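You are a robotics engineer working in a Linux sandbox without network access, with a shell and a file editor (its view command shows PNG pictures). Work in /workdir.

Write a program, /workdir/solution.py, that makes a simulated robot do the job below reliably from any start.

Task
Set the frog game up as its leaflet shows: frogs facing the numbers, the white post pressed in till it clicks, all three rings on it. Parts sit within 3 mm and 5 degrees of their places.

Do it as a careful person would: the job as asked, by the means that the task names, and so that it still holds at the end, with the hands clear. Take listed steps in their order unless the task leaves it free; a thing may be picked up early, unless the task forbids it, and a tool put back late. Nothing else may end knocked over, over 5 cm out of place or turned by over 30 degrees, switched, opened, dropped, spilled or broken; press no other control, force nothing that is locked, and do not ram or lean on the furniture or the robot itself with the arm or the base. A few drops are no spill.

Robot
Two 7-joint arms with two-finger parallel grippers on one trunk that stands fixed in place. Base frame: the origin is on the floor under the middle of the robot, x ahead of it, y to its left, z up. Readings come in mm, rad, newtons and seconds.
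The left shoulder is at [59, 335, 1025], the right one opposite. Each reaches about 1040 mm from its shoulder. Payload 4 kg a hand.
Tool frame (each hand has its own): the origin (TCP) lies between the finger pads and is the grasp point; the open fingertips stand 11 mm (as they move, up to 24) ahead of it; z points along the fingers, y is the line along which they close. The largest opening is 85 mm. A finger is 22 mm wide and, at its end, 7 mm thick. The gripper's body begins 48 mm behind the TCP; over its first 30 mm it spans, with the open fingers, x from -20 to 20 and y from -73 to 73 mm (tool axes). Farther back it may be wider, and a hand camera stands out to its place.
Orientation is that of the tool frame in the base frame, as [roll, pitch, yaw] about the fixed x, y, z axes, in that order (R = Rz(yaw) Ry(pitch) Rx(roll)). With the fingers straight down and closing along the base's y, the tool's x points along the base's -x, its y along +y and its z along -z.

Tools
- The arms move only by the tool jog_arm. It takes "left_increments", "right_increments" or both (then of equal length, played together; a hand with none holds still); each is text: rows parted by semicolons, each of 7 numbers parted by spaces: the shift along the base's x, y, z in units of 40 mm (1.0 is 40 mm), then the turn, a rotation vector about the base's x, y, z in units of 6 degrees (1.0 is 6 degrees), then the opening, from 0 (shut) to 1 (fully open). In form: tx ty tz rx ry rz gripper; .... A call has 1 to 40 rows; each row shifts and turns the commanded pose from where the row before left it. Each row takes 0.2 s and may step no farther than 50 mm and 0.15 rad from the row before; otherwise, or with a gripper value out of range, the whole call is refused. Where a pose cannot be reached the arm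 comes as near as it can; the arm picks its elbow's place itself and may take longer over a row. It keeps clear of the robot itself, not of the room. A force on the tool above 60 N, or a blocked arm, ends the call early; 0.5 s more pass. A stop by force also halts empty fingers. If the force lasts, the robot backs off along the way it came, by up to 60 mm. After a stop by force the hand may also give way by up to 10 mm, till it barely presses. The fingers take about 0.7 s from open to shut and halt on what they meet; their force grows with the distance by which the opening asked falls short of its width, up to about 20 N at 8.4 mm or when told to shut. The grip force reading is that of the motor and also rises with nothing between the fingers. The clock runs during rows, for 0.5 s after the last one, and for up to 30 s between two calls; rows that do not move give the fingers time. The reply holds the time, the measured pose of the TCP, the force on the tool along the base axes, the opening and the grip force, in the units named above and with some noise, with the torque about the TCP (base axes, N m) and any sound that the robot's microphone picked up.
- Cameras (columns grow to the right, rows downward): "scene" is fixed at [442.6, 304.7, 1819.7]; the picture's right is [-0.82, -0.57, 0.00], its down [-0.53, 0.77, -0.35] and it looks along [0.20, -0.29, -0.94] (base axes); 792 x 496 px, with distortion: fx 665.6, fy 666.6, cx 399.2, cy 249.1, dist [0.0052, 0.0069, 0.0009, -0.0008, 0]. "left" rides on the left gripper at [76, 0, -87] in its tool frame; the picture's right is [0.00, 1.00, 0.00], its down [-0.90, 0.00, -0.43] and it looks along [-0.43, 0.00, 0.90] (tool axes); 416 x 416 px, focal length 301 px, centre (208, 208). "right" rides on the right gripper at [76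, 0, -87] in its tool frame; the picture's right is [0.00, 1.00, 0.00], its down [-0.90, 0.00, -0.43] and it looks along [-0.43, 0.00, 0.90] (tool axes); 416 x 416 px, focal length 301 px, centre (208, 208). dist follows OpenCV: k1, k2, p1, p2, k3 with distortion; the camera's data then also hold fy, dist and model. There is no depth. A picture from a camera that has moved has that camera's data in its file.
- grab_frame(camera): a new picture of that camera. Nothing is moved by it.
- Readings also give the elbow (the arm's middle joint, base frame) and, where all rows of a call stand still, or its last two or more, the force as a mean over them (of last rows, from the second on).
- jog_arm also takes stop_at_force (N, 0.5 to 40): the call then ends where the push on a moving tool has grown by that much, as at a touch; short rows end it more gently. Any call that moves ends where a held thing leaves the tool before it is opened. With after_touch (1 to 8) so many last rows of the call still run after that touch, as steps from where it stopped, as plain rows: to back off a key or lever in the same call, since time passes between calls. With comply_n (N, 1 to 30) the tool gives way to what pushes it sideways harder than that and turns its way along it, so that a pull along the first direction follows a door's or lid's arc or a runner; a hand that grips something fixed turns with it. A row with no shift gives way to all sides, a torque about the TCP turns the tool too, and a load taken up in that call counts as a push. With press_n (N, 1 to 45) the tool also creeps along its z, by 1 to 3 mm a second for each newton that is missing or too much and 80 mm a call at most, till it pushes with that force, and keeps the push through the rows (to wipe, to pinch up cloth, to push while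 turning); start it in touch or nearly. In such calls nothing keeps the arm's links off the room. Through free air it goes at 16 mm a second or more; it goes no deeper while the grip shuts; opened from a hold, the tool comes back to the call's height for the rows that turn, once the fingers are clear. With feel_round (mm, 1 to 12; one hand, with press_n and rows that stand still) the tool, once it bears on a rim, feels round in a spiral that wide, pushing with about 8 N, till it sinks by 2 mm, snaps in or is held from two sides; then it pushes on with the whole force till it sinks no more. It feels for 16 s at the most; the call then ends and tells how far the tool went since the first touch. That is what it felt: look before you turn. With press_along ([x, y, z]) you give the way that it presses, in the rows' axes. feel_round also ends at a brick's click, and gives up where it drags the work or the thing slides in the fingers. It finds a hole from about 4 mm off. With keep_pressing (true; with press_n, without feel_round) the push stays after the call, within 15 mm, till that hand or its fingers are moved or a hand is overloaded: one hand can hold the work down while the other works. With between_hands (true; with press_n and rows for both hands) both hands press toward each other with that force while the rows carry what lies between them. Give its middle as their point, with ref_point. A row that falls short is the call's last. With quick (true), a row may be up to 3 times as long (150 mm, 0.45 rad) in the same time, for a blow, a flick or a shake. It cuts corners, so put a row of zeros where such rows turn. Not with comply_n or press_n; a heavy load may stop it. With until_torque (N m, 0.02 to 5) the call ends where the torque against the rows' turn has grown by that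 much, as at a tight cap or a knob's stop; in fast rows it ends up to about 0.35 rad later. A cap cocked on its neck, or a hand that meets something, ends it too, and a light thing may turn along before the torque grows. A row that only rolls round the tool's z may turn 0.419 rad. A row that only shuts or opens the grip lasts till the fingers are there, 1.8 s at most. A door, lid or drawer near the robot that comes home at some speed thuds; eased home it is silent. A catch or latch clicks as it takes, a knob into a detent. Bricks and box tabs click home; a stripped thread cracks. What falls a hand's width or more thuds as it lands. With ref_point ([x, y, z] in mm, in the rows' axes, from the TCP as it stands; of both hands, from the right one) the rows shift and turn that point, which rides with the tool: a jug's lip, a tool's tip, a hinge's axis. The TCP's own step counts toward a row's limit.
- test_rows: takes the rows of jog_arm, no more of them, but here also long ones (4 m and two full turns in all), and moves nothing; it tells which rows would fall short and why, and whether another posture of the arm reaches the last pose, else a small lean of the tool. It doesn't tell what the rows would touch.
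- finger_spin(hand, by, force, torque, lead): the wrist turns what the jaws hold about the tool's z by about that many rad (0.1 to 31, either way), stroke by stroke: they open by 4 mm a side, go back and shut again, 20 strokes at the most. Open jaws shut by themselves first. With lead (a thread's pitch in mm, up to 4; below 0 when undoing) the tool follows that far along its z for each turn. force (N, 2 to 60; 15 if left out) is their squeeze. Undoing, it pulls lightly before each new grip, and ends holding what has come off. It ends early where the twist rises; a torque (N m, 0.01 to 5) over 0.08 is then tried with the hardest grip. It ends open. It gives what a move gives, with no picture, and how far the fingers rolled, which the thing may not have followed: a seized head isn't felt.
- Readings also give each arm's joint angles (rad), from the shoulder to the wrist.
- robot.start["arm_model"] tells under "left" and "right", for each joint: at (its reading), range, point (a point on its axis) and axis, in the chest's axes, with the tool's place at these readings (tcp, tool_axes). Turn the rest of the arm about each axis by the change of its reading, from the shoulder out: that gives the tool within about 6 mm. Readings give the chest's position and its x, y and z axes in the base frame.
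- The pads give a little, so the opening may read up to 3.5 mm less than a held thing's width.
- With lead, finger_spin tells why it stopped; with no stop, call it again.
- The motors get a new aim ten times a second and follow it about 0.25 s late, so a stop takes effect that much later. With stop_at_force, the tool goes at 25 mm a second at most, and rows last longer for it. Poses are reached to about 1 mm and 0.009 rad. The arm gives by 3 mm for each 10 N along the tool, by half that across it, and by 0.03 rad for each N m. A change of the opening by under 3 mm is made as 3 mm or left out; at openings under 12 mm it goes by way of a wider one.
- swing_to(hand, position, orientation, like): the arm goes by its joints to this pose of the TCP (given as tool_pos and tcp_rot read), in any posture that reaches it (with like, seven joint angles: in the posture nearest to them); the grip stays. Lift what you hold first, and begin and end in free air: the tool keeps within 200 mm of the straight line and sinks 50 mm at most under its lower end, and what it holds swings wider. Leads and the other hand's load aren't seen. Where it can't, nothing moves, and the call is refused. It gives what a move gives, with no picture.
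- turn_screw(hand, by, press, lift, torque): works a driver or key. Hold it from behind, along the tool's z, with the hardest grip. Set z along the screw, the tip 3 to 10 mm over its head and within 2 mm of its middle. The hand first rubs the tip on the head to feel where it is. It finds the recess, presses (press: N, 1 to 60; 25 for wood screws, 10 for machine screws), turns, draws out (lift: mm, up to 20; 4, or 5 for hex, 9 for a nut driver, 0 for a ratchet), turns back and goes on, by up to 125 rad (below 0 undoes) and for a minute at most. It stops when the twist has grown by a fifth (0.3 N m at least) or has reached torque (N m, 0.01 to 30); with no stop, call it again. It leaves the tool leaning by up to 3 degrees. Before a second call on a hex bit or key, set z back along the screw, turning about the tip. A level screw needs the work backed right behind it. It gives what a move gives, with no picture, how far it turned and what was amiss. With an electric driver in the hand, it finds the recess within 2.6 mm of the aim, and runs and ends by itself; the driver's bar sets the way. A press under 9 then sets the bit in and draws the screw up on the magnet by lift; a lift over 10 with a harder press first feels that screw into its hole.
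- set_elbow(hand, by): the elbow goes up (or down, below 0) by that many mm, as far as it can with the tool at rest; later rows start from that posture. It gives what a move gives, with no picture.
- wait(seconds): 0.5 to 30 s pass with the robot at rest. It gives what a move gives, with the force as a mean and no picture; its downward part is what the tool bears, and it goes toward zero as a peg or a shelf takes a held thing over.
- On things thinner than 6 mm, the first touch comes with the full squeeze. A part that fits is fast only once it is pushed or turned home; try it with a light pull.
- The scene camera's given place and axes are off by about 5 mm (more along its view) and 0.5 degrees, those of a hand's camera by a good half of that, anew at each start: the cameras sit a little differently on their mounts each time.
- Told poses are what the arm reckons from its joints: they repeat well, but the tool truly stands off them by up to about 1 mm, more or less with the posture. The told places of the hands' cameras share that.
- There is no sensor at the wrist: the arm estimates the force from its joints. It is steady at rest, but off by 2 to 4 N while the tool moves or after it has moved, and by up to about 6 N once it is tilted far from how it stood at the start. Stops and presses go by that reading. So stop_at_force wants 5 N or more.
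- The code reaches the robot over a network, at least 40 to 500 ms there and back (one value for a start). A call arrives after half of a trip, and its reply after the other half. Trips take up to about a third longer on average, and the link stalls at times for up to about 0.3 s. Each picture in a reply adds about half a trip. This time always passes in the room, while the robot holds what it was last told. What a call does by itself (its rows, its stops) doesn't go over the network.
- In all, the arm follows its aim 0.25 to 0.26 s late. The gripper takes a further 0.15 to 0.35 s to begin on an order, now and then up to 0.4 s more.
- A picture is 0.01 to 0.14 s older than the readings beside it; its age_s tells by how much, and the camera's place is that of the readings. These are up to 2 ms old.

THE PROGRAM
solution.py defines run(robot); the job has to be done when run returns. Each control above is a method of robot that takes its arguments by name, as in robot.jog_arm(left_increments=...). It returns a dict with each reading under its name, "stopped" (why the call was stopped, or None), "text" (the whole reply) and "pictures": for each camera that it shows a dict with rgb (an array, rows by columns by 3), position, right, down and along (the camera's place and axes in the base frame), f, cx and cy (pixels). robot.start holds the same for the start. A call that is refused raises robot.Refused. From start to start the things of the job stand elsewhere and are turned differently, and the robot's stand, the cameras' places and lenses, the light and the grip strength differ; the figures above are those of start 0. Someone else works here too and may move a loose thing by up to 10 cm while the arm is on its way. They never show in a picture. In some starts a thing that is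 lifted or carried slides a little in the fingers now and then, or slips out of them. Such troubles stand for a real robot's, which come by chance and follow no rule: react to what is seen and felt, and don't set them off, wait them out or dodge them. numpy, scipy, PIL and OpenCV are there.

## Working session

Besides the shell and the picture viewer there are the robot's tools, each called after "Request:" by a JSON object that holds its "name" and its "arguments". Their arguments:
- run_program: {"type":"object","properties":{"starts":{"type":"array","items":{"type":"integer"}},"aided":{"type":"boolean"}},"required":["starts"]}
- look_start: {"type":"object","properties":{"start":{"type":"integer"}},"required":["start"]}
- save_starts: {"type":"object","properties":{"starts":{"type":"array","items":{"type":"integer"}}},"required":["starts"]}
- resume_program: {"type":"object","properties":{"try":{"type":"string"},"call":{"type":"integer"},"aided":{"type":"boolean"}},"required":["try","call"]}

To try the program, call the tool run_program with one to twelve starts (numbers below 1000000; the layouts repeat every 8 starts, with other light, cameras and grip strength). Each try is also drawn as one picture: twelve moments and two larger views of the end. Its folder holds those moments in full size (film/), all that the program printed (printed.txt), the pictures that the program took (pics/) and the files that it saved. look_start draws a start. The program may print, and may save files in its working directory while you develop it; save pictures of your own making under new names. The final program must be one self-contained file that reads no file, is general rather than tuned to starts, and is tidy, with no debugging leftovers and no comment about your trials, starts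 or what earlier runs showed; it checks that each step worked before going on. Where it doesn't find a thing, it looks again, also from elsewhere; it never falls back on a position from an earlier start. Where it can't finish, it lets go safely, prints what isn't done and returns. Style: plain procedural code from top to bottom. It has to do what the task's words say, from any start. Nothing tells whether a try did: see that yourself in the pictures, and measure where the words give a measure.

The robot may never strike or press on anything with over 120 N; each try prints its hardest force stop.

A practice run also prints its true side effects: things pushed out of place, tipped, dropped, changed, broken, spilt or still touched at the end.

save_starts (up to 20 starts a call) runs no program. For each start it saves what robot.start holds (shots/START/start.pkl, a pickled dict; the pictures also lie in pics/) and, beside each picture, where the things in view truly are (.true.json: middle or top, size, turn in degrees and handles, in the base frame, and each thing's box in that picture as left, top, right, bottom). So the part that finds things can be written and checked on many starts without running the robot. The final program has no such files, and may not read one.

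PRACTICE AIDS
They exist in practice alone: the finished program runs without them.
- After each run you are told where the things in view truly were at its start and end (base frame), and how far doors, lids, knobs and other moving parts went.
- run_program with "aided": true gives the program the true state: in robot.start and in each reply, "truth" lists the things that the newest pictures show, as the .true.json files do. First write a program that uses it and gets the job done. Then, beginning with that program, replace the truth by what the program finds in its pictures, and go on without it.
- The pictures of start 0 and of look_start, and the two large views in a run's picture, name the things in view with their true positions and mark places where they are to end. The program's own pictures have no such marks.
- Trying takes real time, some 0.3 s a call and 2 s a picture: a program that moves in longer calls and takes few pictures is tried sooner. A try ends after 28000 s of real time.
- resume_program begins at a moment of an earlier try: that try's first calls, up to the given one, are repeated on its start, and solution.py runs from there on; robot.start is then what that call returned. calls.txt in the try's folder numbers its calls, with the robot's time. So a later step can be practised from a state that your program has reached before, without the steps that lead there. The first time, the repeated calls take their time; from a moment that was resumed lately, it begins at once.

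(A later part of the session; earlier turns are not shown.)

```bash
cd /workdir; wc -l src/*.py; tail -60 runs/032_start56/log.txt; cat dev/mk.py; cat dev/dbg.py
```

```text
   17 src/00_head.py
  129 src/10_geometry.py
  216 src/20_parts.py
  274 src/30_arms.py
  336 src/40_vision.py
  390 src/50_find.py
  293 src/60_plan.py
  277 src/70_handle.py
   83 src/80_run.py
 2015 total
survey #185 box 697 -22 804 -20; red board 719 -281 745 4; holder 667 -285 740 4; blue board 1 665 -265 745 4; blue board 2 613 -268 745 4; spinner 553 141 755 160; post 633 -367 747 -0; ring 1 589 55 739 -6; ring 2 659 258 740 -6; ring 3 687 356 740 -4; big frog 757 269 740 31; bridge 1 673 -435 740 34; bridge 2 539 -161 740 153; small frog 2 685 138 757 -175 MISSING []
== small frog 2 left cost 4.8 w8 lean 0>0 ASIDE (685.0 137.9 757.1 | -174.6 -85.4 2.5) t 634.8 call 185
  #187 fit small frog 2 0.51 [-0.08 0.39 -0.43 -0.69 -0.01 -0.05]
    #194 jog_a [('stop_', 8)] [-0.8, 1.7, 0.8] 30.0 stopped in row 17 (left hand): the force on the tool changed by as much as was asked; the commanded pose now lies on the row's line, as far along as the tool got
    #194 off seat [12.09 -172.13 -146.00 -60.50 -0.08 -4.95] [-0.8, 1.7, 0.8]
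    #195 jog_a [('press', 7)] [-2.5, 2.0, 6.5] 30.0 
    #195 off seat [11.95 -172.03 -145.89 -60.51 0.08 -4.81] [-2.5, 2.0, 6.5]
  #197 forget small frog 2 (516.5 288.3 756.7 | 127.0 -85.2 0.1)
  #201 odd posture left [-78.  82. -64. 101.  10.  44.  93.] [464.  68.  94.] 285
  #205 identify small frog 2 [526. 274. 763.] -> (510.4 278.7 757.2 | 158.2 -85.6 4.9) tilt 86 score 0.64 
== small frog 2 left cost 7.3 w30 lean 26>25 TABLE (530.0 -256.2 749.8 | 90.0 -35.0 0.0) t 706.3 call 205
  #207 fit small frog 2 0.64 [0.06 0.06 -0.41 -0.24 -0.01 -0.02]
  #216 held small frog 2 0.80 [0.44 -0.24 -0.98 0.16 -1.98 0.22]
  #216 held small frog 2 0.80 [0.44 -0.24 -0.98 0.16 -1.98 0.22]
  #216 fit small frog 2 0.80 [-0.00 -0.01 -0.06 0.03 -0.11 0.07]; box 0.63 [-0.20 -0.30 -0.44 0.02 0.03 -0.03]
  #220 held small frog 2 0.72 [0.03 0.26 -0.33 -0.13 -0.47 -0.14]
  #220 held small frog 2 0.72 [0.03 0.26 -0.33 -0.13 -0.47 -0.14]
  #220 fit small frog 2 0.73 [0.02 0.06 0.10 0.01 0.13 -0.03]; box 0.65 [0.49 0.16 -0.54 -0.17 -0.02 -0.14]
    #223 jog_a [('press', 7)] [-1.7, 1.0, 4.9] 30.4 
    #223 off seat [-1.64 -0.48 -1.23 -0.16 0.31 -0.21] [-1.7, 1.0, 4.9]
  #225 forget small frog 2 (529.9 -256.7 747.8 | 89.5 -34.5 0.1)
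  #233 identify small frog 2 [ 529. -253.  763.] -> (529.1 -252.3 740.4 | 89.4 0.0 0.0) tilt 0 score 0.73 
== small frog 2 right cost 1.2 w30 lean 35>35  t 810.6 call 233
    #235 swing [('hand', 'right')] [-1.3, -0.2, -1.0] 46.4 
  #237 fit small frog 2 0.79 [0.39 -0.04 0.07 0.00 -0.00 0.18]
  #246 fit box 0.67 [0.46 0.17 -0.36 0.02 0.00 0.17]
  #246 held small frog 2 0.74 [-1.15 -0.50 -0.57 -0.13 -0.89 0.24]
  #246 held small frog 2 0.74 [-1.12 -0.47 -0.71 -0.11 -1.02 0.22]
  #246 fit small frog 2 0.74 [0.01 -0.18 -0.16 -0.23 -0.11 0.20]; box 0.67 [0.03 -0.00 -0.16 0.04 0.01 0.01]
  #250 fit box 0.68 [-0.00 0.36 0.09 0.01 -0.00 0.03]
  #250 held small frog 2 0.75 [0.18 0.14 -0.14 -0.12 -0.09 0.17]
  #250 held small frog 2 0.75 [0.18 0.14 -0.14 -0.12 -0.09 0.17]
  #250 fit small frog 2 0.76 [-0.02 -0.01 0.09 -0.09 0.08 0.12]; box 0.68 [0.01 -0.01 -0.01 0.02 0.00 0.01]
    #253 off seat [0.44 -0.51 4.22 -0.17 -0.16 0.24] [-1.7, -0.6, -2.2]
    #254 jog_a [('press', 12)] [-5.5, -2.3, 10.6] 30.4 
    #254 off seat [0.69 -0.07 0.15 -0.18 -0.56 0.30] [-5.5, -2.3, 10.6]
  #256 fit box 0.69 [-0.27 -0.26 0.01 -0.02 -0.00 -0.03]
  #256 held small frog 2 0.81 [-0.39 -0.17 0.05 -0.19 -0.14 0.11]
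  #256 held small frog 2 0.81 [-0.39 -0.17 0.05 -0.19 -0.14 0.11]
  #256 fit small frog 2 0.81 [0.01 -0.06 -0.03 -0.08 -0.02 0.08]; box 0.69 [-0.00 -0.02 0.02 -0.01 -0.01 0.00]
Not set up: the post's click
"""mk.py MAIN [RUN N]: builds the dev solution"""
import sys,glob,pickle,base64,zlib
s=''.join(open(f).read() for f in sorted(glob.glob('/workdir/src/*.py')))+open('/workdir/dev/dbg.py').read()
if len(sys.argv)>2:
    n=int(sys.argv[3]); j=pickle.load(open(glob.glob(f'/workdir/runs/{sys.argv[2]}*/v{n:03d}.pkl')[0],'rb'))[2]
    s+=f'STATE={base64.b64encode(zlib.compress(pickle.dumps(j)))!r}\nSTATE_N={n}\n'
if sys.argv[1]!='-': s+=open(f'/workdir/dev/{sys.argv[1]}.py').read()
open('/workdir/solution.py','w').write(s); compile(s,'s','exec')
import pickle,time
TR={'frog game box':'box','red back board':'red board','blue side board':'blue board','brass bridge':'bridge','big brass frog':'big frog','small brass frog':'small frog','paddle spinner':'spinner','throwing ring':'ring','white ring post':'post'}
def truth_poses(things):
    P={};n={}
    for t in things:
        k=TR.get(t['name'])
        if not k: continue
        n[k]=n.get(k,0)+1; name=names_of(k)[n[k]-1]
        z={'box':t['foot_top_z'][0]+64,'spinner':t['centre'][2]}.get(k,t['foot_top_z'][0])
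        T=frame((*t['centre'][:2],z),t['yaw']+90)
        if 'frog' in k: T=T@frame((2.0 if 'big' in k else 1.3,0,0))
        if k=='box': T=T@frame((1,0,0))
        P[name]=T
    if 'red board' in P: P['holder']=P['red board']@frame((-52,0,-5))
    return P
def show(T): return '(%.1f %.1f %.1f | %.1f %.1f %.1f)'%(*T[:3,3],*Rotation.from_matrix(T[:3,:3]).as_euler('ZYX',degrees=True))
def f6(v): return '['+' '.join('%.2f'%x for x in v)+']'
DBG={}
say=print
def print(*a):
    say(*a,file=open('log.txt','a'))
    if str(a[0]).startswith(('Trouble','Not set','The frog')): say(*a,'#%d'%DBG['job']['robot'].n)
def slim(job): return pickle.loads(pickle.dumps({k:({a:b for a,b in v.items() if a not in('pictures','truth','text')} if k=='now' else v) for k,v in job.items() if k!='robot'}))
class Spy:
    def __init__(s,robot): s.r=robot; s.n=0; s.truth={}; s.k=0; s.tag=''
    def __getattr__(s,n):
        f=getattr(s.r,n)
        if not callable(f) or n=='Refused': return f
        def g(**kw):
            s.n+=1; r=f(**kw); job=DBG.get('job')
            if n=='grab_frame':
                for t in r.get('truth') or []: s.truth[(t['name'],*t['centre'])]=t
                pickle.dump((kw['camera'],r['pictures'][kw['camera']],slim(job),r.get('truth')),open('v%03d.pkl'%s.n,'wb'))
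            elif n!='jog_arm' or 'press_n' in kw or r['stopped'] or 'sound' in r['text'] or 'heard' in r['text']:
                h=kw.get('hand') or ('left' if 'left_increments' in kw else 'right')
                extra=[l for l in r['text'].split('\n') if not l.startswith(('left','right','chest','t:'))]
                print('    #%d'%s.n,n[:5],[(k[:5],v) for k,v in kw.items() if k in('press_n','feel_round','stop_at_force','comply_n','hand')],r.get(h+'_ft_force'),r.get(h+'_gripper_width'),' | '.join(extra).replace('; the commanded pose is now the measured one','').replace('tool went since the first touch','went')[:170])
            return r
        return g
def wrap(name,after):
    f=globals()[name]
    def g(*a,**k):
        before=slim(a[0]) if isinstance(a[0],dict) else None
        r=f(*a,**k); after(before,r,*a,**k); return r
    globals()[name]=g
def _fit(b,r,job,views,leeway,*a):
    if DBG.get('q'): return
    out=[]
    for n in leeway:
        if n in SIDE: out.append(n+f6(difference(np.eye(4),job['lenses'][n])))
        else:
            P=pivot_of(job,n); out.append('%s %.2f %s'%(n,score(job,views,n),f6(difference(b['poses'][n],job['poses'][n]))))
    print('  #%d fit'%job['robot'].n,'; '.join(out))
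def _follow(b,r,job,hand,poses,**k):
    if hand in job['held'] and 'way' in job:
        n=job['held'][hand][0]; d=difference(job['poses']['box']@job['way']['end'],job['poses'][n])
        if k and 'press_n' not in k or 'press_n' in k: print('    #%d off seat'%job['robot'].n,f6(d),job['now'][hand+'_ft_force'])
def _travel(b,r,job,hand,goal,*a):
    q=np.degrees(job['now'][hand+'_joint angles']); p=posture(job,hand,goal); e=norm(p[3]-job['now'][hand+'_elbow'])
    if e>200 or abs(q[4]+q[6]-p[2])>40: print('  #%d odd posture'%job['robot'].n,hand,q.round(),np.round(p[:3]),round(e))
def _way(b,r,job,*a): print('==',r['name'],r['hand'],'cost %.1f w%d lean %.0f>%.0f'%(r['cost'],r['width'],180-tilt_of(job['poses'][r['name']]@r['grip']),180-tilt_of(r['end']@r['grip'])),'' if r['aim']=='seat' else r['aim'].upper()+' '+show(r['end']),'t',job['now']['t'],'call',job['robot'].n)
def _watch(b,r,job,hand,seat):
    if len(r)<2: print('  NO WATCHER')
def _survey(b,r,job): print('survey #%d'%job['robot'].n,'; '.join('%s %.0f %.0f %.0f %.0f'%(n,*P[:3,3],heading(P)) for n,P in job['poses'].items() if n not in job['seated']),'MISSING',[m for k in KINDS if k!='holder' for m in missing(job,k)])
def _sits(b,r,job,views,name,least):
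    if not r: print('  NOT SITTING',name,'%.2f'%score(job,views,name),'#%d'%job['robot'].n)
def _ident(b,r,job,views,name,spot): print('  #%d identify'%job['robot'].n,name,spot.round(),'->',*((show(job['poses'][name]),'tilt %.0f score %.2f'%(tilt_of(job['poses'][name]),score(job,views,name)),'SEATED'*(name in job['seated'])) if name in job['poses'] else ('no %.2f'%DBG.get('best',0),))); DBG['best']=0
def _forget(b,r,job,name): print('  #%d forget'%job['robot'].n,name,show(job['last seen'][name]))
def _ref(b,r,job,views,name,pose,leeway,*a):
    DBG['best']=max(DBG.get('best',0),r[0]) if leeway in (FALLEN,ON_TABLE) else 0
    if name in held_names(job): print('  #%d held'%job['robot'].n,name,'%.2f'%r[0],f6(difference(job['poses'][name],r[1])))
def quiet(name):
    f=globals()[name]
    def g(*a,**k):
        DBG['q']=DBG.get('q',0)+1
        try: return f(*a,**k)
        finally: DBG['q']-=1
    globals()[name]=g
wrap('fit',_fit); wrap('follow',_follow); wrap('travel',_travel); wrap('next_way',_way); wrap('watch',_watch); wrap('survey',_survey); quiet('find_standing'); quiet('seek'); quiet('review'); quiet('refined'); wrap('identify',_ident); wrap('forget',_forget); wrap('sits',_sits); wrap('refined',_ref)
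def begin(robot,f=begin):
    if 'STATE' in globals():
        import base64,zlib
        job=f(robot); job.update(pickle.loads(zlib.decompress(base64.b64decode(STATE)))); upgrade(job); job['now']=robot.start; job['robot']=Spy(robot); job['robot'].n=STATE_N
    else: job=f(robot); job['robot']=Spy(robot)
    DBG['job']=job
    return job
def upgrade(j):
    if 'way' in j and 'seats' in j['way']: j['way']['aim']='seat' if j['way'].pop('seats') else 'table'
    if j.get('calibrated') and not j.get('first seen'): j['first seen']=dict(j['poses'])
    j.setdefault('first seen',{}); j.setdefault('examined',{})
    return j
```

```bash
cd /workdir; cat src/00_head.py src/10_geometry.py src/20_parts.py src/30_arms.py
```

```text
"""Sets up the frog game in the order of its leaflet.

Lengths are in mm, angles in degrees, and poses are 4 x 4 matrices in the robot's base frame.
All that is known about the scene is kept in the dict `job`. A step that has not worked raises
RuntimeError, upon which the hands are cleared and the step is begun anew.
"""

from functools import lru_cache
from itertools import product

import cv2
import numpy as np
from numpy.linalg import inv, norm
from scipy.ndimage import maximum_filter1d
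from scipy.spatial import ConvexHull
from scipy.spatial.transform import Rotation

# ---------------------------------------------------------------- poses and solids

UP = np.array([0.0, 0.0, 1.0])


def frame(at=(0, 0, 0), yaw=0, pitch=0, roll=0):
    pose = np.eye(4)
    pose[:3, :3] = Rotation.from_euler("ZYX", [yaw, pitch, roll], degrees=True).as_matrix()
    pose[:3, 3] = at
    return pose


def apply(pose, points):
    return np.asarray(points) @ pose[:3, :3].T + pose[:3, 3]


def shifted(poses, by):
    """One or several poses, moved along the base's axes."""
    moved = np.array(poses)
    moved[..., :3, 3] += by
    return moved


def raised(poses, height):
    return shifted(poses, UP * height)


def nudged(pose, change):
    """The pose after a shift and a turn (a rotation vector) in its own axes."""
    step = shifted(np.eye(4), change[:3])
    step[:3, :3] = Rotation.from_rotvec(change[3:], degrees=True).as_matrix()
    return pose @ step


def difference(first, second):
    """The shift and turn, in the first pose's axes, that lead to the second."""
    step = inv(first) @ second
    return np.r_[step[:3, 3], Rotation.from_matrix(step[:3, :3]).as_rotvec(degrees=True)]


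def close(first, second, distance, angle):
    change = difference(first, second)
    return norm(change[:3]) <= distance and norm(change[3:]) <= angle


def heading(pose):
    return np.degrees(np.arctan2(pose[1, 0], pose[0, 0]))


def tilt_of(pose):
    return angle_between(pose[:3, 2], UP)


def stands(pose):
    return tilt_of(pose) < 8


def bearing(azimuth, tilt):
    """The direction that leans by the tilt off the vertical, toward the azimuth."""
    return frame(yaw=azimuth, pitch=tilt)[:3, 2]


def unit(vectors):
    return vectors / (norm(vectors, axis=-1, keepdims=True) + 1e-9)


def dot(first, second):
    return np.sum(first * second, axis=-1)


def angle_between(first, second):
    return np.degrees(np.arccos(np.clip(dot(unit(first), unit(second)), -1, 1)))


def ramp(value, none, full):
    return np.clip((value - none) / (full - none), 0, 1)


def circle(count, start=0.0):
    angles = np.radians(start + np.arange(count) * 360 / count)
    return np.c_[np.cos(angles), np.sin(angles)]


def solid(points):
    """A convex body: its corners and its face planes."""
    points = np.array(points, float)
    hull = ConvexHull(points)
    return points[hull.vertices], np.unique(hull.equations.round(5), axis=0)


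def placed(pose, solids):
    back = inv(pose)
    return [(apply(pose, corners), planes @ back) for corners, planes in solids]


def block(xs, ys, zs):
    return solid(list(product(xs, ys, zs)))


def plate(profile, xs):
    """A (y, z) profile drawn out along x."""
    return solid([(x, y, z) for x in xs for y, z in profile])


def turned(profile, directions):
    """A (radius, z) profile turned about z."""
    return solid([(r * c, r * s, z) for r, z in profile for c, s in directions])


def egg(centre, radii, pitch=0):
    """An ellipsoid with fine corners for its outline and few planes for speed."""
    fine, rough = (turned(circle(count, 90), circle(count))[0] for count in (24, 8))
    pose = frame(centre, pitch=pitch)
    return apply(pose, fine * radii), solid(apply(pose, rough * radii * 1.08))[1]


def skin(solids, step):
    """Points about a step apart all over the solids."""
    points = []
    for corners, _ in solids:
        triangles = corners[ConvexHull(corners).simplices]
        count = int(norm(triangles - np.roll(triangles, 1, axis=1), axis=-1).max() / step) + 1
        shares = [(i, j, count - i - j) for i in range(count + 1) for j in range(count + 1 - i)]
        spread = (np.array(shares) / count @ triangles).reshape(-1, 3)
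        _, firsts = np.unique(np.round(spread / step), axis=0, return_index=True)
        points += [spread[firsts]] + ([corners] if len(corners) < 30 else [])
    return np.vstack(points)


# ---------------------------------------------------------------- the game's parts
# The box's frame lies in the middle of its top, x away from the numbers. A part's frame lies
# in the middle of its underside; the spinner's lies in the middle of its axle.

BOX_HEIGHT, HOLDER_HEIGHT = 64, 20
POST_HOLE = (-78, -92)
HOLDER_SLOTS = {"red board": [(52, 0)], "blue board": [(0, 20), (-52, 20)], "post": [(-40, -80)]}
HOLES = [(-68, 0), (-68, 48), (-68, -48), (-22, 0), (-22, 61), (-22, -61)]
PEGS = [(46, 0), (50, 58), (50, -58)]
SLOTS = [((90, 0), (4.25, 85.35))]
SLOTS += [((15, y), (60.3, 4.25)) for y in (100, -100)]
SLOTS += [((-22, y), (8.3, 3.3)) for y in (84.5, 37.5, -37.5, -84.5)]


def box_solids():
    solids = [block((-100, 100), (-110, 110), (-BOX_HEIGHT, 0))]
    solids += [block((x - 4, x + 4), (y - 4, y + 4), (0, 8.5)) for x, y in PEGS]
    return solids + [block((-30, -14), (y - 3, y + 3), (0, 28)) for y in (23, -23)]


def box_rims():
    """Points on the edges of the box's green top, and the directions off the green."""
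    points, outward = [], []
    for centre, radius, count in [(hole, 15.3, 24) for hole in HOLES] + [(POST_HOLE, 5.1, 12)]:
        points += list(centre + radius * circle(count))
        outward += list(-circle(count))
    for centre, half, way in [(*slot, -1) for slot in SLOTS] + [((0, 0), (100, 110), 1)]:
        for normal in circle(4).round():
            along = normal[::-1] * half
            for share in np.linspace(-1, 1, int(norm(along) / 3) + 4)[1:-1]:
                points.append(centre + normal * half + share * along)
                outward.append(way * normal)
    return np.pad(points, ((0, 0), (0, 1))), np.pad(outward, ((0, 0), (0, 1)))


def frog_solids(size):
    """A frog that faces -x, on its base."""
    eggs = [((4.2, 0, 18.4), (24.4, 18.4, 14.3), 29), ((-15.4, 0, 25), (14.3, 18.1, 5.9), -7),
            ((-10.5, 0, 40), (15.8, 18.2, 6.6), 37.5)]
    for side in (1, -1):
        eggs += [((10.5, 17.9 * side, 10.2), (14, 5.4, 7.8), 0),
                 ((-9.7, 10.4 * side, 47.7), (5.1, 5.1, 5.1), 0),
                 ((-14, 14.2 * side, 12.4), (4.2, 4.2, 12), 4),
                 ((-18.6, 14.3 * side, 1.4), (7.6, 5.8, 3), 0)]
    base = block((-26.3 * size, 26.3 * size), (-23 * size, 23 * size), (0, 11))
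    return [base] + [egg(size * np.array(centre) + 11 * UP, size * np.array(radii), pitch)
                     for centre, radii, pitch in eggs]


def spinner_solids():
    """Two red discs, the paddles between them and the axle."""
    pieces = [(16, -17, -14), (16, 14, 17), (13, -14, 14), (2.3, -28, 28)]
    return placed(frame(roll=90), [turned([(radius, start), (radius, end)], circle(8, 22.5))
                                   for radius, start, end in pieces])


def bridge_solids():
    outer = [(26.5, 0), (26.5, 23.5), (24.7, 31.2), (18.6, 37.1), (10.2, 40.6), (0, 42.2)]
    inner = [(20.5, 0), (20.5, 23), (19.5, 28.7), (14.6, 32.7), (7.9, 35.1), (0, 36)]
    return [plate(np.array(outer[i:i + 2] + inner[i:i + 2]) * (side, 1), (-8, 8))
            for i in range(5) for side in (1, -1)]


def ring_solids():
    profile = [(8, 0), (13.3, 0), (14.3, 1), (14.3, 8), (13.3, 9), (8, 9), (7, 8), (7, 1)]
    around = np.tile(circle(32), (2, 1))
    return [turned(profile, around[i:i + 5]) for i in range(0, 32, 4)]


RED_PROFILE = [(85, 0), (85, 98), (50, 118), (-50, 118), (-85, 98), (-85, 0)]
BLUE_PROFILE = [(60, 0), (60, 46), (-40, 92), (-60, 92), (-60, 0)]
POST_PROFILE = [(4.4, 0), (5, 0.6), (5, 53.5), (3, 56)]
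END_OVER_END = frame((0, 0, POST_PROFILE[-1][1]), roll=180)
ALL_ROUND = tuple(range(0, 360, 15))

# match:   the least score with which near pictures show the part
# rest:    how high its frame is when it stands; sunk: how deep it stands in the holder
# twins:   turns about z that leave it looking the same
# sides:   turns about z at which the fingers close on it when it stands, and its width there
# holds:   spots where the pads may lie, and how high these are over what it stands on
# across:  a second such turn and width, for when it has fallen over
# rights:  a tilt from which it settles on its base by itself
# pivot:   by about how much it may turn between the pads
# faceted: whether the edges between its faces show in pictures
# entry:   how far it goes down from first meeting the box to its seat
KINDS = {
    "box": dict(
        solids=box_solids(), colour="green", count=1, match=0.5, rest=BOX_HEIGHT, twins=(0,)),
    "holder": dict(solids=[block((-68, 68), (-100, 100), (0, HOLDER_HEIGHT))]),
    "red board": dict(
        solids=[plate(RED_PROFILE, (-4, 4))], colour="red", count=1, match=0.55, rest=0, sunk=15,
        twins=(0,), sides=(90, 270), width=8, pivot=3, entry=11, faceted=True,
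        holds=[((0, y, min(96, 122 - 0.6 * abs(y))), 60) for y in range(-60, 61, 15)]),
    "blue board": dict(
        solids=[plate(BLUE_PROFILE, (-4, 4))], colour="blue", count=2, match=0.55, rest=0, sunk=15,
        twins=(0,), sides=(90, 270), width=8, pivot=3, entry=11, faceted=True,
        holds=[((0, y, 50 - 0.46 * y), 30) for y in range(-30, 31, 15)]),
    "big frog": dict(
        solids=frog_solids(1), colour="brass", count=1, match=0.5, rest=0,
        twins=(0,), sides=(180, 0), width=46, across=(90, 52.6), rights=35, pivot=3, entry=9,
        faceted=True, holds=[((x, 0, 8), 8) for x in (1, -6, -13)]),
    "small frog": dict(
        solids=frog_solids(0.65), colour="brass", count=2, match=0.46, rest=0,
        twins=(0,), sides=(180, 0), width=30, across=(90, 34.2), rights=35, pivot=3, entry=9,
        faceted=True, holds=[((x, 0, 7.5), 7.5) for x in (1, -4, -9)]),
    "spinner": dict(
        solids=spinner_solids(), colour="red", count=1, match=0.36, rest=14.8,
        twins=(0, 180), sides=(0, 180), width=56, across=(90, 29.6), pivot=0.01, entry=10,
        holds=[((0, 0, 0), 14)]),
    "bridge": dict(
        solids=bridge_solids(), colour="brass", count=2, match=0.46, rest=0,
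        twins=(0, 180), sides=(90, 270), width=16, across=(0, 53), pivot=3, entry=10, faceted=True,
        holds=[((0, 0, 38), 24)]),
    "ring": dict(
        solids=ring_solids(), colour="brass", count=3, match=0.5, rest=0,
        twins=ALL_ROUND, sides=ALL_ROUND, width=28.6, pivot=0.6, entry=45,
        holds=[((0, 0, 4.5), 4.5)]),
    "post": dict(
        solids=[turned(POST_PROFILE, circle(24))], colour="white", count=1, match=0.34, rest=0,
        sunk=13, twins=ALL_ROUND, sides=ALL_ROUND, width=10, across=(90, 10), pivot=3, entry=11,
        holds=[((0, 0, 44), 26)]),
}
RIMS = box_rims()

# The leaflet's steps: each kind of part with its seat in the box's frame.
STEPS = [
    ("small frog", frame((*PEGS[2], 0))),
    ("small frog", frame((*PEGS[1], 0))),
    ("big frog", frame((*PEGS[0], 0))),
    ("spinner", frame((-22, 0, 20))),
    ("bridge", frame((-22, 61, -9))),
    ("bridge", frame((-22, -61, -9))),
    ("red board", frame((90, 0, -11))),
    ("blue board", frame((15, 100, -11), 90)),
    ("blue board", frame((15, -100, -11), 90)),
    ("post", frame((*POST_HOLE, -10.5))),
    ("ring", frame((*POST_HOLE, 0))),
    ("ring", frame((*POST_HOLE, 9))),
    ("ring", frame((*POST_HOLE, 18))),
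]


def kind_of(name):
    return name.rstrip(" 123")


def facts(name):
    return KINDS[kind_of(name)]


def names_of(kind):
    count = KINDS[kind]["count"]
    return [kind] if count == 1 else [f"{kind} {i + 1}" for i in range(count)]


@lru_cache(None)
def corners_of(name):
    return np.vstack([corners for corners, _ in facts(name)["solids"]])


@lru_cache(None)
def facets_of(name):
    """The solid whose edges show on a faceted part, and after it those that may cover them."""
    return facts(name)["solids"] if "frog" in name else [solid(corners_of(name))]


def size_of(name):
    """The middle of a thing in its own frame, and its radius about that."""
    corners = corners_of(name)
    middle = (corners.min(0) + corners.max(0)) / 2
    return middle, norm(corners - middle, axis=1).max()


def solids_of(job, names):
    return [body for name in names for body in placed(job["poses"][name], facts(name)["solids"])]


def put_at(job, name, pose):
    """Notes where a thing is. Seated parts go with the box."""
    job["poses"][name] = pose
    if name == "box":
        for part, seat in job["seated"].items():
            job["poses"][part] = pose @ seat


def held_names(job):
    return [name for name, _ in job["held"].values()]


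def standing(job):
    return [name for name in job["poses"] if name not in held_names(job)]


def in_holder(job):
    """The boards and the post that stand as high as they do in the holder."""
    return [name for name, pose in job["poses"].items() if "sunk" in facts(name) and stands(pose)
            and abs(pose[2, 3] + facts(name)["sunk"] - HOLDER_HEIGHT - job["table"]) < 3]


def forget(job, name):
    """Strikes a thing from the notes, with all that may have moved along with it.

    Seated parts come back when the box is found again.
    """
    job["seated"].pop(name, None)
    riders = in_holder(job)
    along = [*job["seated"]] if name == "box" else ["holder", *riders] if name in riders else []
    for gone in {name, *along} & set(job["poses"]):
        job["last seen"][gone] = job["poses"].pop(gone)


def open_steps(job):
    return [(kind, seat) for kind, seat in STEPS
            if not any(close(seat, taken, 1, 360) for taken in job["seated"].values())]


# ---------------------------------------------------------------- the arms and their room

SIDE = {"left": 1, "right": -1}
OTHER = {"left": "right", "right": "left"}
UPPER_ARM, FOREARM, WRIST_TO_TCP = 421, 314, 309.5
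FULL_REACH = 728
WIDE_OPEN = 85
EASY_POSTURE = [-0.18, 0.21, 0, 1.8, 0, 0.79, 0.16]
FINGERS_DOWN = np.diag([-1.0, 1, -1, 1])
LENS = frame((76, 0, -87), pitch=-25.5) @ frame(yaw=90)
FAR_LIMIT = 878  # the work area ends here; the leaflets stand beyond it
MAP_CORNER, MAP_SIZE = np.array([300, -700]), np.array([700, 1400])


def tool_pose(job, hand):
    roll, pitch, yaw = np.degrees(job["now"][f"{hand}_tcp_rot"])
    return frame(job["now"][f"{hand}_tool_pos"], yaw, pitch, roll)


def finger_reach(opening):
    """How far the fingertips stand ahead of the TCP."""
    return np.sqrt(57.5 ** 2 - (opening / 2 - 5.7) ** 2) - 33


@lru_cache(None)
def hand_solids(opening):
    """The fingers, then the gripper's body, its cameras and the wrist, in the tool's frame."""
    tip, pad = finger_reach(opening), opening / 2
    solids = []
    for side in (1, -1):
        link = [(pad + 7, tip - 8), (pad + 13, tip - 8), (pad + 31, tip - 51), (pad + 7, tip - 45)]
        solids += [block((-11, 11), (side * pad, side * (pad + 7.5)), (tip - 37.5, tip)),
                   plate(np.array(link) * (side, 1), (-11, 11))]
    for side in (1, -1):
        knuckle = [(pad + 1, tip - 40), (pad + 31, tip - 51), (73, -70), (60, -95), (8, -80)]
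        solids.append(plate(np.array(knuckle) * (side, 1), (-20, 20)))
    return solids + [
        block((-20, 20), (-38, 38), (-80, -48)), turned([(39, -63), (39, -145)], circle(12)),
        block((68, 96), (-14, 14), (-112, -84)), block((-58, -35), (-14, 14), (-118, -85)),
        block((0, 83), (-48, 48), (-166, -142)), turned([(47, -142), (47, -355)], circle(12))]


@lru_cache(None)
def hand_skin(opening):
    solids = hand_solids(opening)
    return np.vstack([skin(solids[:4], 2.5), skin(solids[4:], 9)])


@lru_cache(None)
def part_skin(kind):
    return skin(KINDS[kind]["solids"], 5)


def posture(job, hand, poses):
    """Estimates the arm for tool poses: reach, bend and roll of the wrist, elbow, wrist."""
    shoulder = job["shoulder"][hand]
    across, along = poses[..., :3, 1], poses[..., :3, 2]
    wrist = poses[..., :3, 3] - WRIST_TO_TCP * along
    reach = norm(wrist - shoulder, axis=-1)
    span = np.clip(reach, 150, UPPER_ARM + FOREARM - 1)[..., None]
    ahead = unit(wrist - shoulder)
    outward = np.array([0, 0.08 * SIDE[hand], 1])
    outward = unit(outward - ahead * dot(ahead, outward)[..., None])
    foot = (UPPER_ARM ** 2 - FOREARM ** 2 + span ** 2) / (2 * span)
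    elbow = shoulder + ahead * foot + outward * np.sqrt(np.maximum(UPPER_ARM ** 2 - foot ** 2, 0))
    forearm, hinge = unit(wrist - elbow), np.cross(ahead, outward)
    hinge = hinge - (dot(hinge, along) / (1 + dot(forearm, along)))[..., None] * (forearm + along)
    roll = np.degrees(np.arctan2(dot(np.cross(hinge, across), along), dot(hinge, across)))
    return reach, angle_between(forearm, along), SIDE[hand] * roll, elbow, wrist


def strain(job, hand, poses):
    """How awkward tool poses are for an arm; infinite where it can't take them."""
    reach, bend, roll, elbow, wrist = posture(job, hand, poses)
    level = unit((wrist - elbow) * (1, 1, 0))
    dip = np.degrees(np.arctan2(dot(poses[..., :3, 2], level), -poses[..., 2, 2]))
    dip = angle_between(wrist - elbow, -UP) - dip
    cost = (3 * ramp(reach, 680, FULL_REACH) ** 2 + 4 * ramp(reach, 460, 350)
            + 2 * ramp(dip, 30, -30) + ramp(bend, 95, 112) + 2 * (roll / 140) ** 4)
    return np.where((reach < FULL_REACH) & (reach > 350) & (bend < 112) & (abs(roll) < 145),
                    cost, np.inf)


def arm_gap(job, hand, pose):
    """The gap between this arm at a tool pose and the other arm as it stands."""
    centres, radii = [], []
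    for arm, tool in ((hand, pose), (OTHER[hand], tool_pose(job, OTHER[hand]))):
        _, _, _, elbow, wrist = posture(job, arm, tool)
        balls = [(0, 0, 0), (0, 0, -70), (15, 0, -150), (0, 0, -230), (82, 0, -98)]
        centres.append(np.vstack([apply(tool, balls), np.linspace(wrist, elbow, 5)]))
        half = max(job["opening"][arm], job["now"][f"{arm}_gripper_width"]) / 2
        radii.append(np.array([half + 20, 75, 80, 55, 25, 60, 60, 60, 65, 70]))
    return (norm(centres[0][:, None] - centres[1], axis=-1) - radii[0][:, None] - radii[1]).min()


def relief(job, solids):
    """The heights of the table and the solids on it, one cell a mm."""
    heights = np.full(MAP_SIZE, job["table"], np.float32)
    for corners, planes in solids:
        low = np.clip(np.floor(corners.min(0)[:2] - MAP_CORNER), 0, MAP_SIZE).astype(int)
        high = np.clip(np.ceil(corners.max(0)[:2] - MAP_CORNER) + 1, 0, MAP_SIZE).astype(int)
        cells = np.dstack(np.mgrid[low[0]:high[0], low[1]:high[1]]) + MAP_CORNER
        rise = np.where(abs(planes[:, 2]) < 1e-4, 1e-4, planes[:, 2])
        levels = -(cells @ planes[:, :2].T + planes[:, 3]) / rise
        top, bottom = levels[..., rise > 0].min(-1), levels[..., rise < 0].max(-1)
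        patch = heights[low[0]:high[0], low[1]:high[1]]
        np.maximum(patch, np.where(top >= bottom, top, 0), out=patch)
    return heights


def widened(heights, margin):
    return cv2.dilate(heights, cv2.getStructuringElement(cv2.MORPH_ELLIPSE, (2 * margin + 1,) * 2))


def cells_of(points):
    return tuple(np.clip(np.round(points[:, :2] - MAP_CORNER).astype(int), 0, MAP_SIZE - 1).T)


def headroom(heights, pose, points):
    """How far the points, carried by the pose, stay above the relief."""
    points = apply(pose, points)
    return (points[:, 2] - heights[cells_of(points)]).min()


def overhang(job, pose, points):
    """How far the points reach in among the leaflets; the game's own, on the left, leans back."""
    x, y, z = apply(pose, points).T
    return max((x - 0.5 * (z - job["table"]) * ramp(y, 10, 40)).max() - FAR_LIMIT, 0)


def clear(job, heights, pose, points, gap):
    return headroom(heights, pose, points) > gap and overhang(job, pose, points) == 0


def free_hands(job):
    return [hand for hand in SIDE if hand not in job["held"]]


def note(job, reply):
    """Takes in a move's readings: the post's click, and a held part's pose or its loss."""
    job["now"] = reply
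    job["clicked"] |= "post" in {*job["seated"], *held_names(job)} and "snap" in reply["text"]
    for hand, (name, in_hand) in job["held"].items():
        put_at(job, name, tool_pose(job, hand) @ in_hand)
        if reply[f"{hand}_gripper_width"] < job["way"]["width"] - 5:
            del job["held"][hand]
            forget(job, name)
            raise RuntimeError(f"the {name} slipped out of the fingers")
    return reply["stopped"]


def follow(job, hand, poses, **options):
    """Takes the tool through the poses, a row each. Returns why it stopped early, if it did."""
    poses = np.array([tool_pose(job, hand), *poses])
    turns = Rotation.from_matrix(poses[1:, :3, :3] @ poses[:-1, :3, :3].transpose(0, 2, 1))
    rows = np.c_[np.diff(poses[:, :3, 3], axis=0) / 40, turns.as_rotvec(degrees=True) / 6,
                 np.full(len(turns), job["opening"][hand] / WIDE_OPEN)]
    for first in range(0, len(rows), 40):
        text = "; ".join(" ".join(f"{v:.5f}" for v in row) for row in rows[first:first + 40])
        stopped = note(job, job["robot"].jog_arm(**{f"{hand}_increments": text}, **options))
        if stopped:
            return stopped
    return None


def stay(job, hand, rows, **options):
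    return follow(job, hand, [tool_pose(job, hand)] * rows, **options)


def set_opening(job, hand, opening):
    job["opening"][hand] = min(opening, WIDE_OPEN)
    stay(job, hand, 5)
    return job["now"][f"{hand}_gripper_width"]


def backed(pose, distance):
    """A tool pose, drawn back along the pads' faces as steeply upward as they allow."""
    return shifted(pose, distance * unit(UP - pose[2, 1] * pose[:3, 1]))


def line(start, goal, step):
    change = difference(start, goal)
    count = int(max(norm(change[:3]) / step, norm(change[3:]) / min(step / 2, 5))) + 1
    return [nudged(start, change * (i + 1) / count) for i in range(count)]


def slide(job, hand, goal, step, **options):
    """Moves the tool straight to the goal."""
    return follow(job, hand, line(tool_pose(job, hand), goal, step) + [goal], **options)


def lean_and_spin(hand, pose, roll):
    """Splits a tool's orientation into a lean off the vertical and a spin that suits the roll."""
    lean = unit(np.cross(-UP, pose[:3, 2])) * angle_between(-UP, pose[:3, 2])
    erect = Rotation.from_rotvec(-lean, degrees=True).as_matrix() @ (pose @ FINGERS_DOWN)[:3, :3]
    spin, about = heading(erect), SIDE[hand] * (180 - roll)
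    return np.r_[lean[:2], about + (spin - about + 180) % 360 - 180]


def drawn_in(job, hand, pose, points):
    """The pose, moved level toward the robot as far as the reach and the far limit demand."""
    pose = shifted(pose, (-overhang(job, pose, points), 0, 0))
    arm = posture(job, hand, pose)[4] - job["shoulder"][hand]
    excess = norm(arm[:2]) - np.sqrt(max(FULL_REACH ** 2 - arm[2] ** 2, 0))
    return shifted(pose, -max(excess, 0) * unit(arm * (1, 1, 0)))


def route(job, hand, goal):
    """Poses that lead up, over whatever is in the way, and down to the goal."""
    start = tool_pose(job, hand)
    roll = np.degrees(job["now"][f"{hand}_joint angles"])[[4, 6]].sum()
    first = np.r_[start[:3, 3], lean_and_spin(hand, start, roll)]
    last = np.r_[goal[:3, 3], lean_and_spin(hand, goal, posture(job, hand, goal)[2])]
    count = 2 * int(max(norm((last - first)[:3]) / 24, norm((last - first)[3:]) / 5)) + 3
    across = np.array([nudged(frame(v[:3]), np.r_[0, 0, 0, v[3:5], 0]) @ frame(yaw=v[5])
                       for v in np.linspace(first, last, count)]) @ FINGERS_DOWN

    points = hand_skin(int(job["now"][f"{hand}_gripper_width"]))
    name, in_hand = job["held"].get(hand, (None, None))
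    if name:
        points = np.vstack([points, apply(in_hand, part_skin(kind_of(name)))])
    heights = widened(relief(job, solids_of(job, set(job["poses"]) - {name})), 11)
    for _ in range(3):
        lacking = np.array([18 - headroom(heights, pose, points) for pose in across])
        needed = maximum_filter1d(np.where(lacking > 0, across[:, 2, 3] + lacking, 0), 5)
        levels = np.maximum(across[:, 2, 3], needed)
        across[:, 2, 3] = np.minimum(np.maximum.accumulate(levels),
                                     np.maximum.accumulate(levels[::-1])[::-1])
        across = np.array([drawn_in(job, hand, pose, points) for pose in across])

    up = line(start, raised(start, across[0, 2, 3] - start[2, 3]), 12)
    down = line(goal, raised(goal, across[-1, 2, 3] - goal[2, 3]), 12)[::-1]
    path = [start]
    for pose in [*up, *across[::2], down[0], *down]:
        path += line(path[-1], drawn_in(job, hand, pose, points), 35)
    return path[1:] + [goal, goal]


def travel(job, hand, goal, leeway=(3, 1.5)):
    """Takes a hand through free air to the goal, with the other arm out of its way."""
    for failed in range(3):
        if failed == 2 or (hand not in job["held"] and (failed or wound_up(job, hand))):
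            withdraw(job, hand)
        path = route(job, hand, goal)
        if OTHER[hand] not in job["held"] and min(arm_gap(job, hand, pose) for pose in path) < 60:
            withdraw(job, OTHER[hand])
        stopped = follow(job, hand, path)
        if close(tool_pose(job, hand), goal, *leeway):
            return
        if stopped:
            break
    raise RuntimeError(f"the {hand} hand did not get through ({stopped})")


def wound_up(job, hand):
    _, _, swivel, _, twist, _, _ = np.degrees(job["now"][f"{hand}_joint angles"])
    return abs(swivel) > 55 or abs(twist) > 80


def withdraw(job, hand):
    """Takes a hand back to its own side, and its arm to an easy posture."""
    goal = frame((520, 400 * SIDE[hand], job["table"] + 270), 180, 20) @ FINGERS_DOWN
    if not close(tool_pose(job, hand), goal, 20, 10):
        follow(job, hand, route(job, hand, goal))
    unease = abs(np.subtract(job["now"][f"{hand}_joint angles"], EASY_POSTURE)).max()
    if unease > 0.6 and (hand not in job["held"] or wound_up(job, hand)):
        try:
            note(job, job["robot"].swing_to(
                hand=hand, position=goal[:3, 3].tolist(), like=EASY_POSTURE,
                orientation=Rotation.from_matrix(goal[:3, :3]).as_euler("xyz").tolist()))
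        except job["robot"].Refused:
            note(job, job["robot"].set_elbow(hand=hand, by=150))
```

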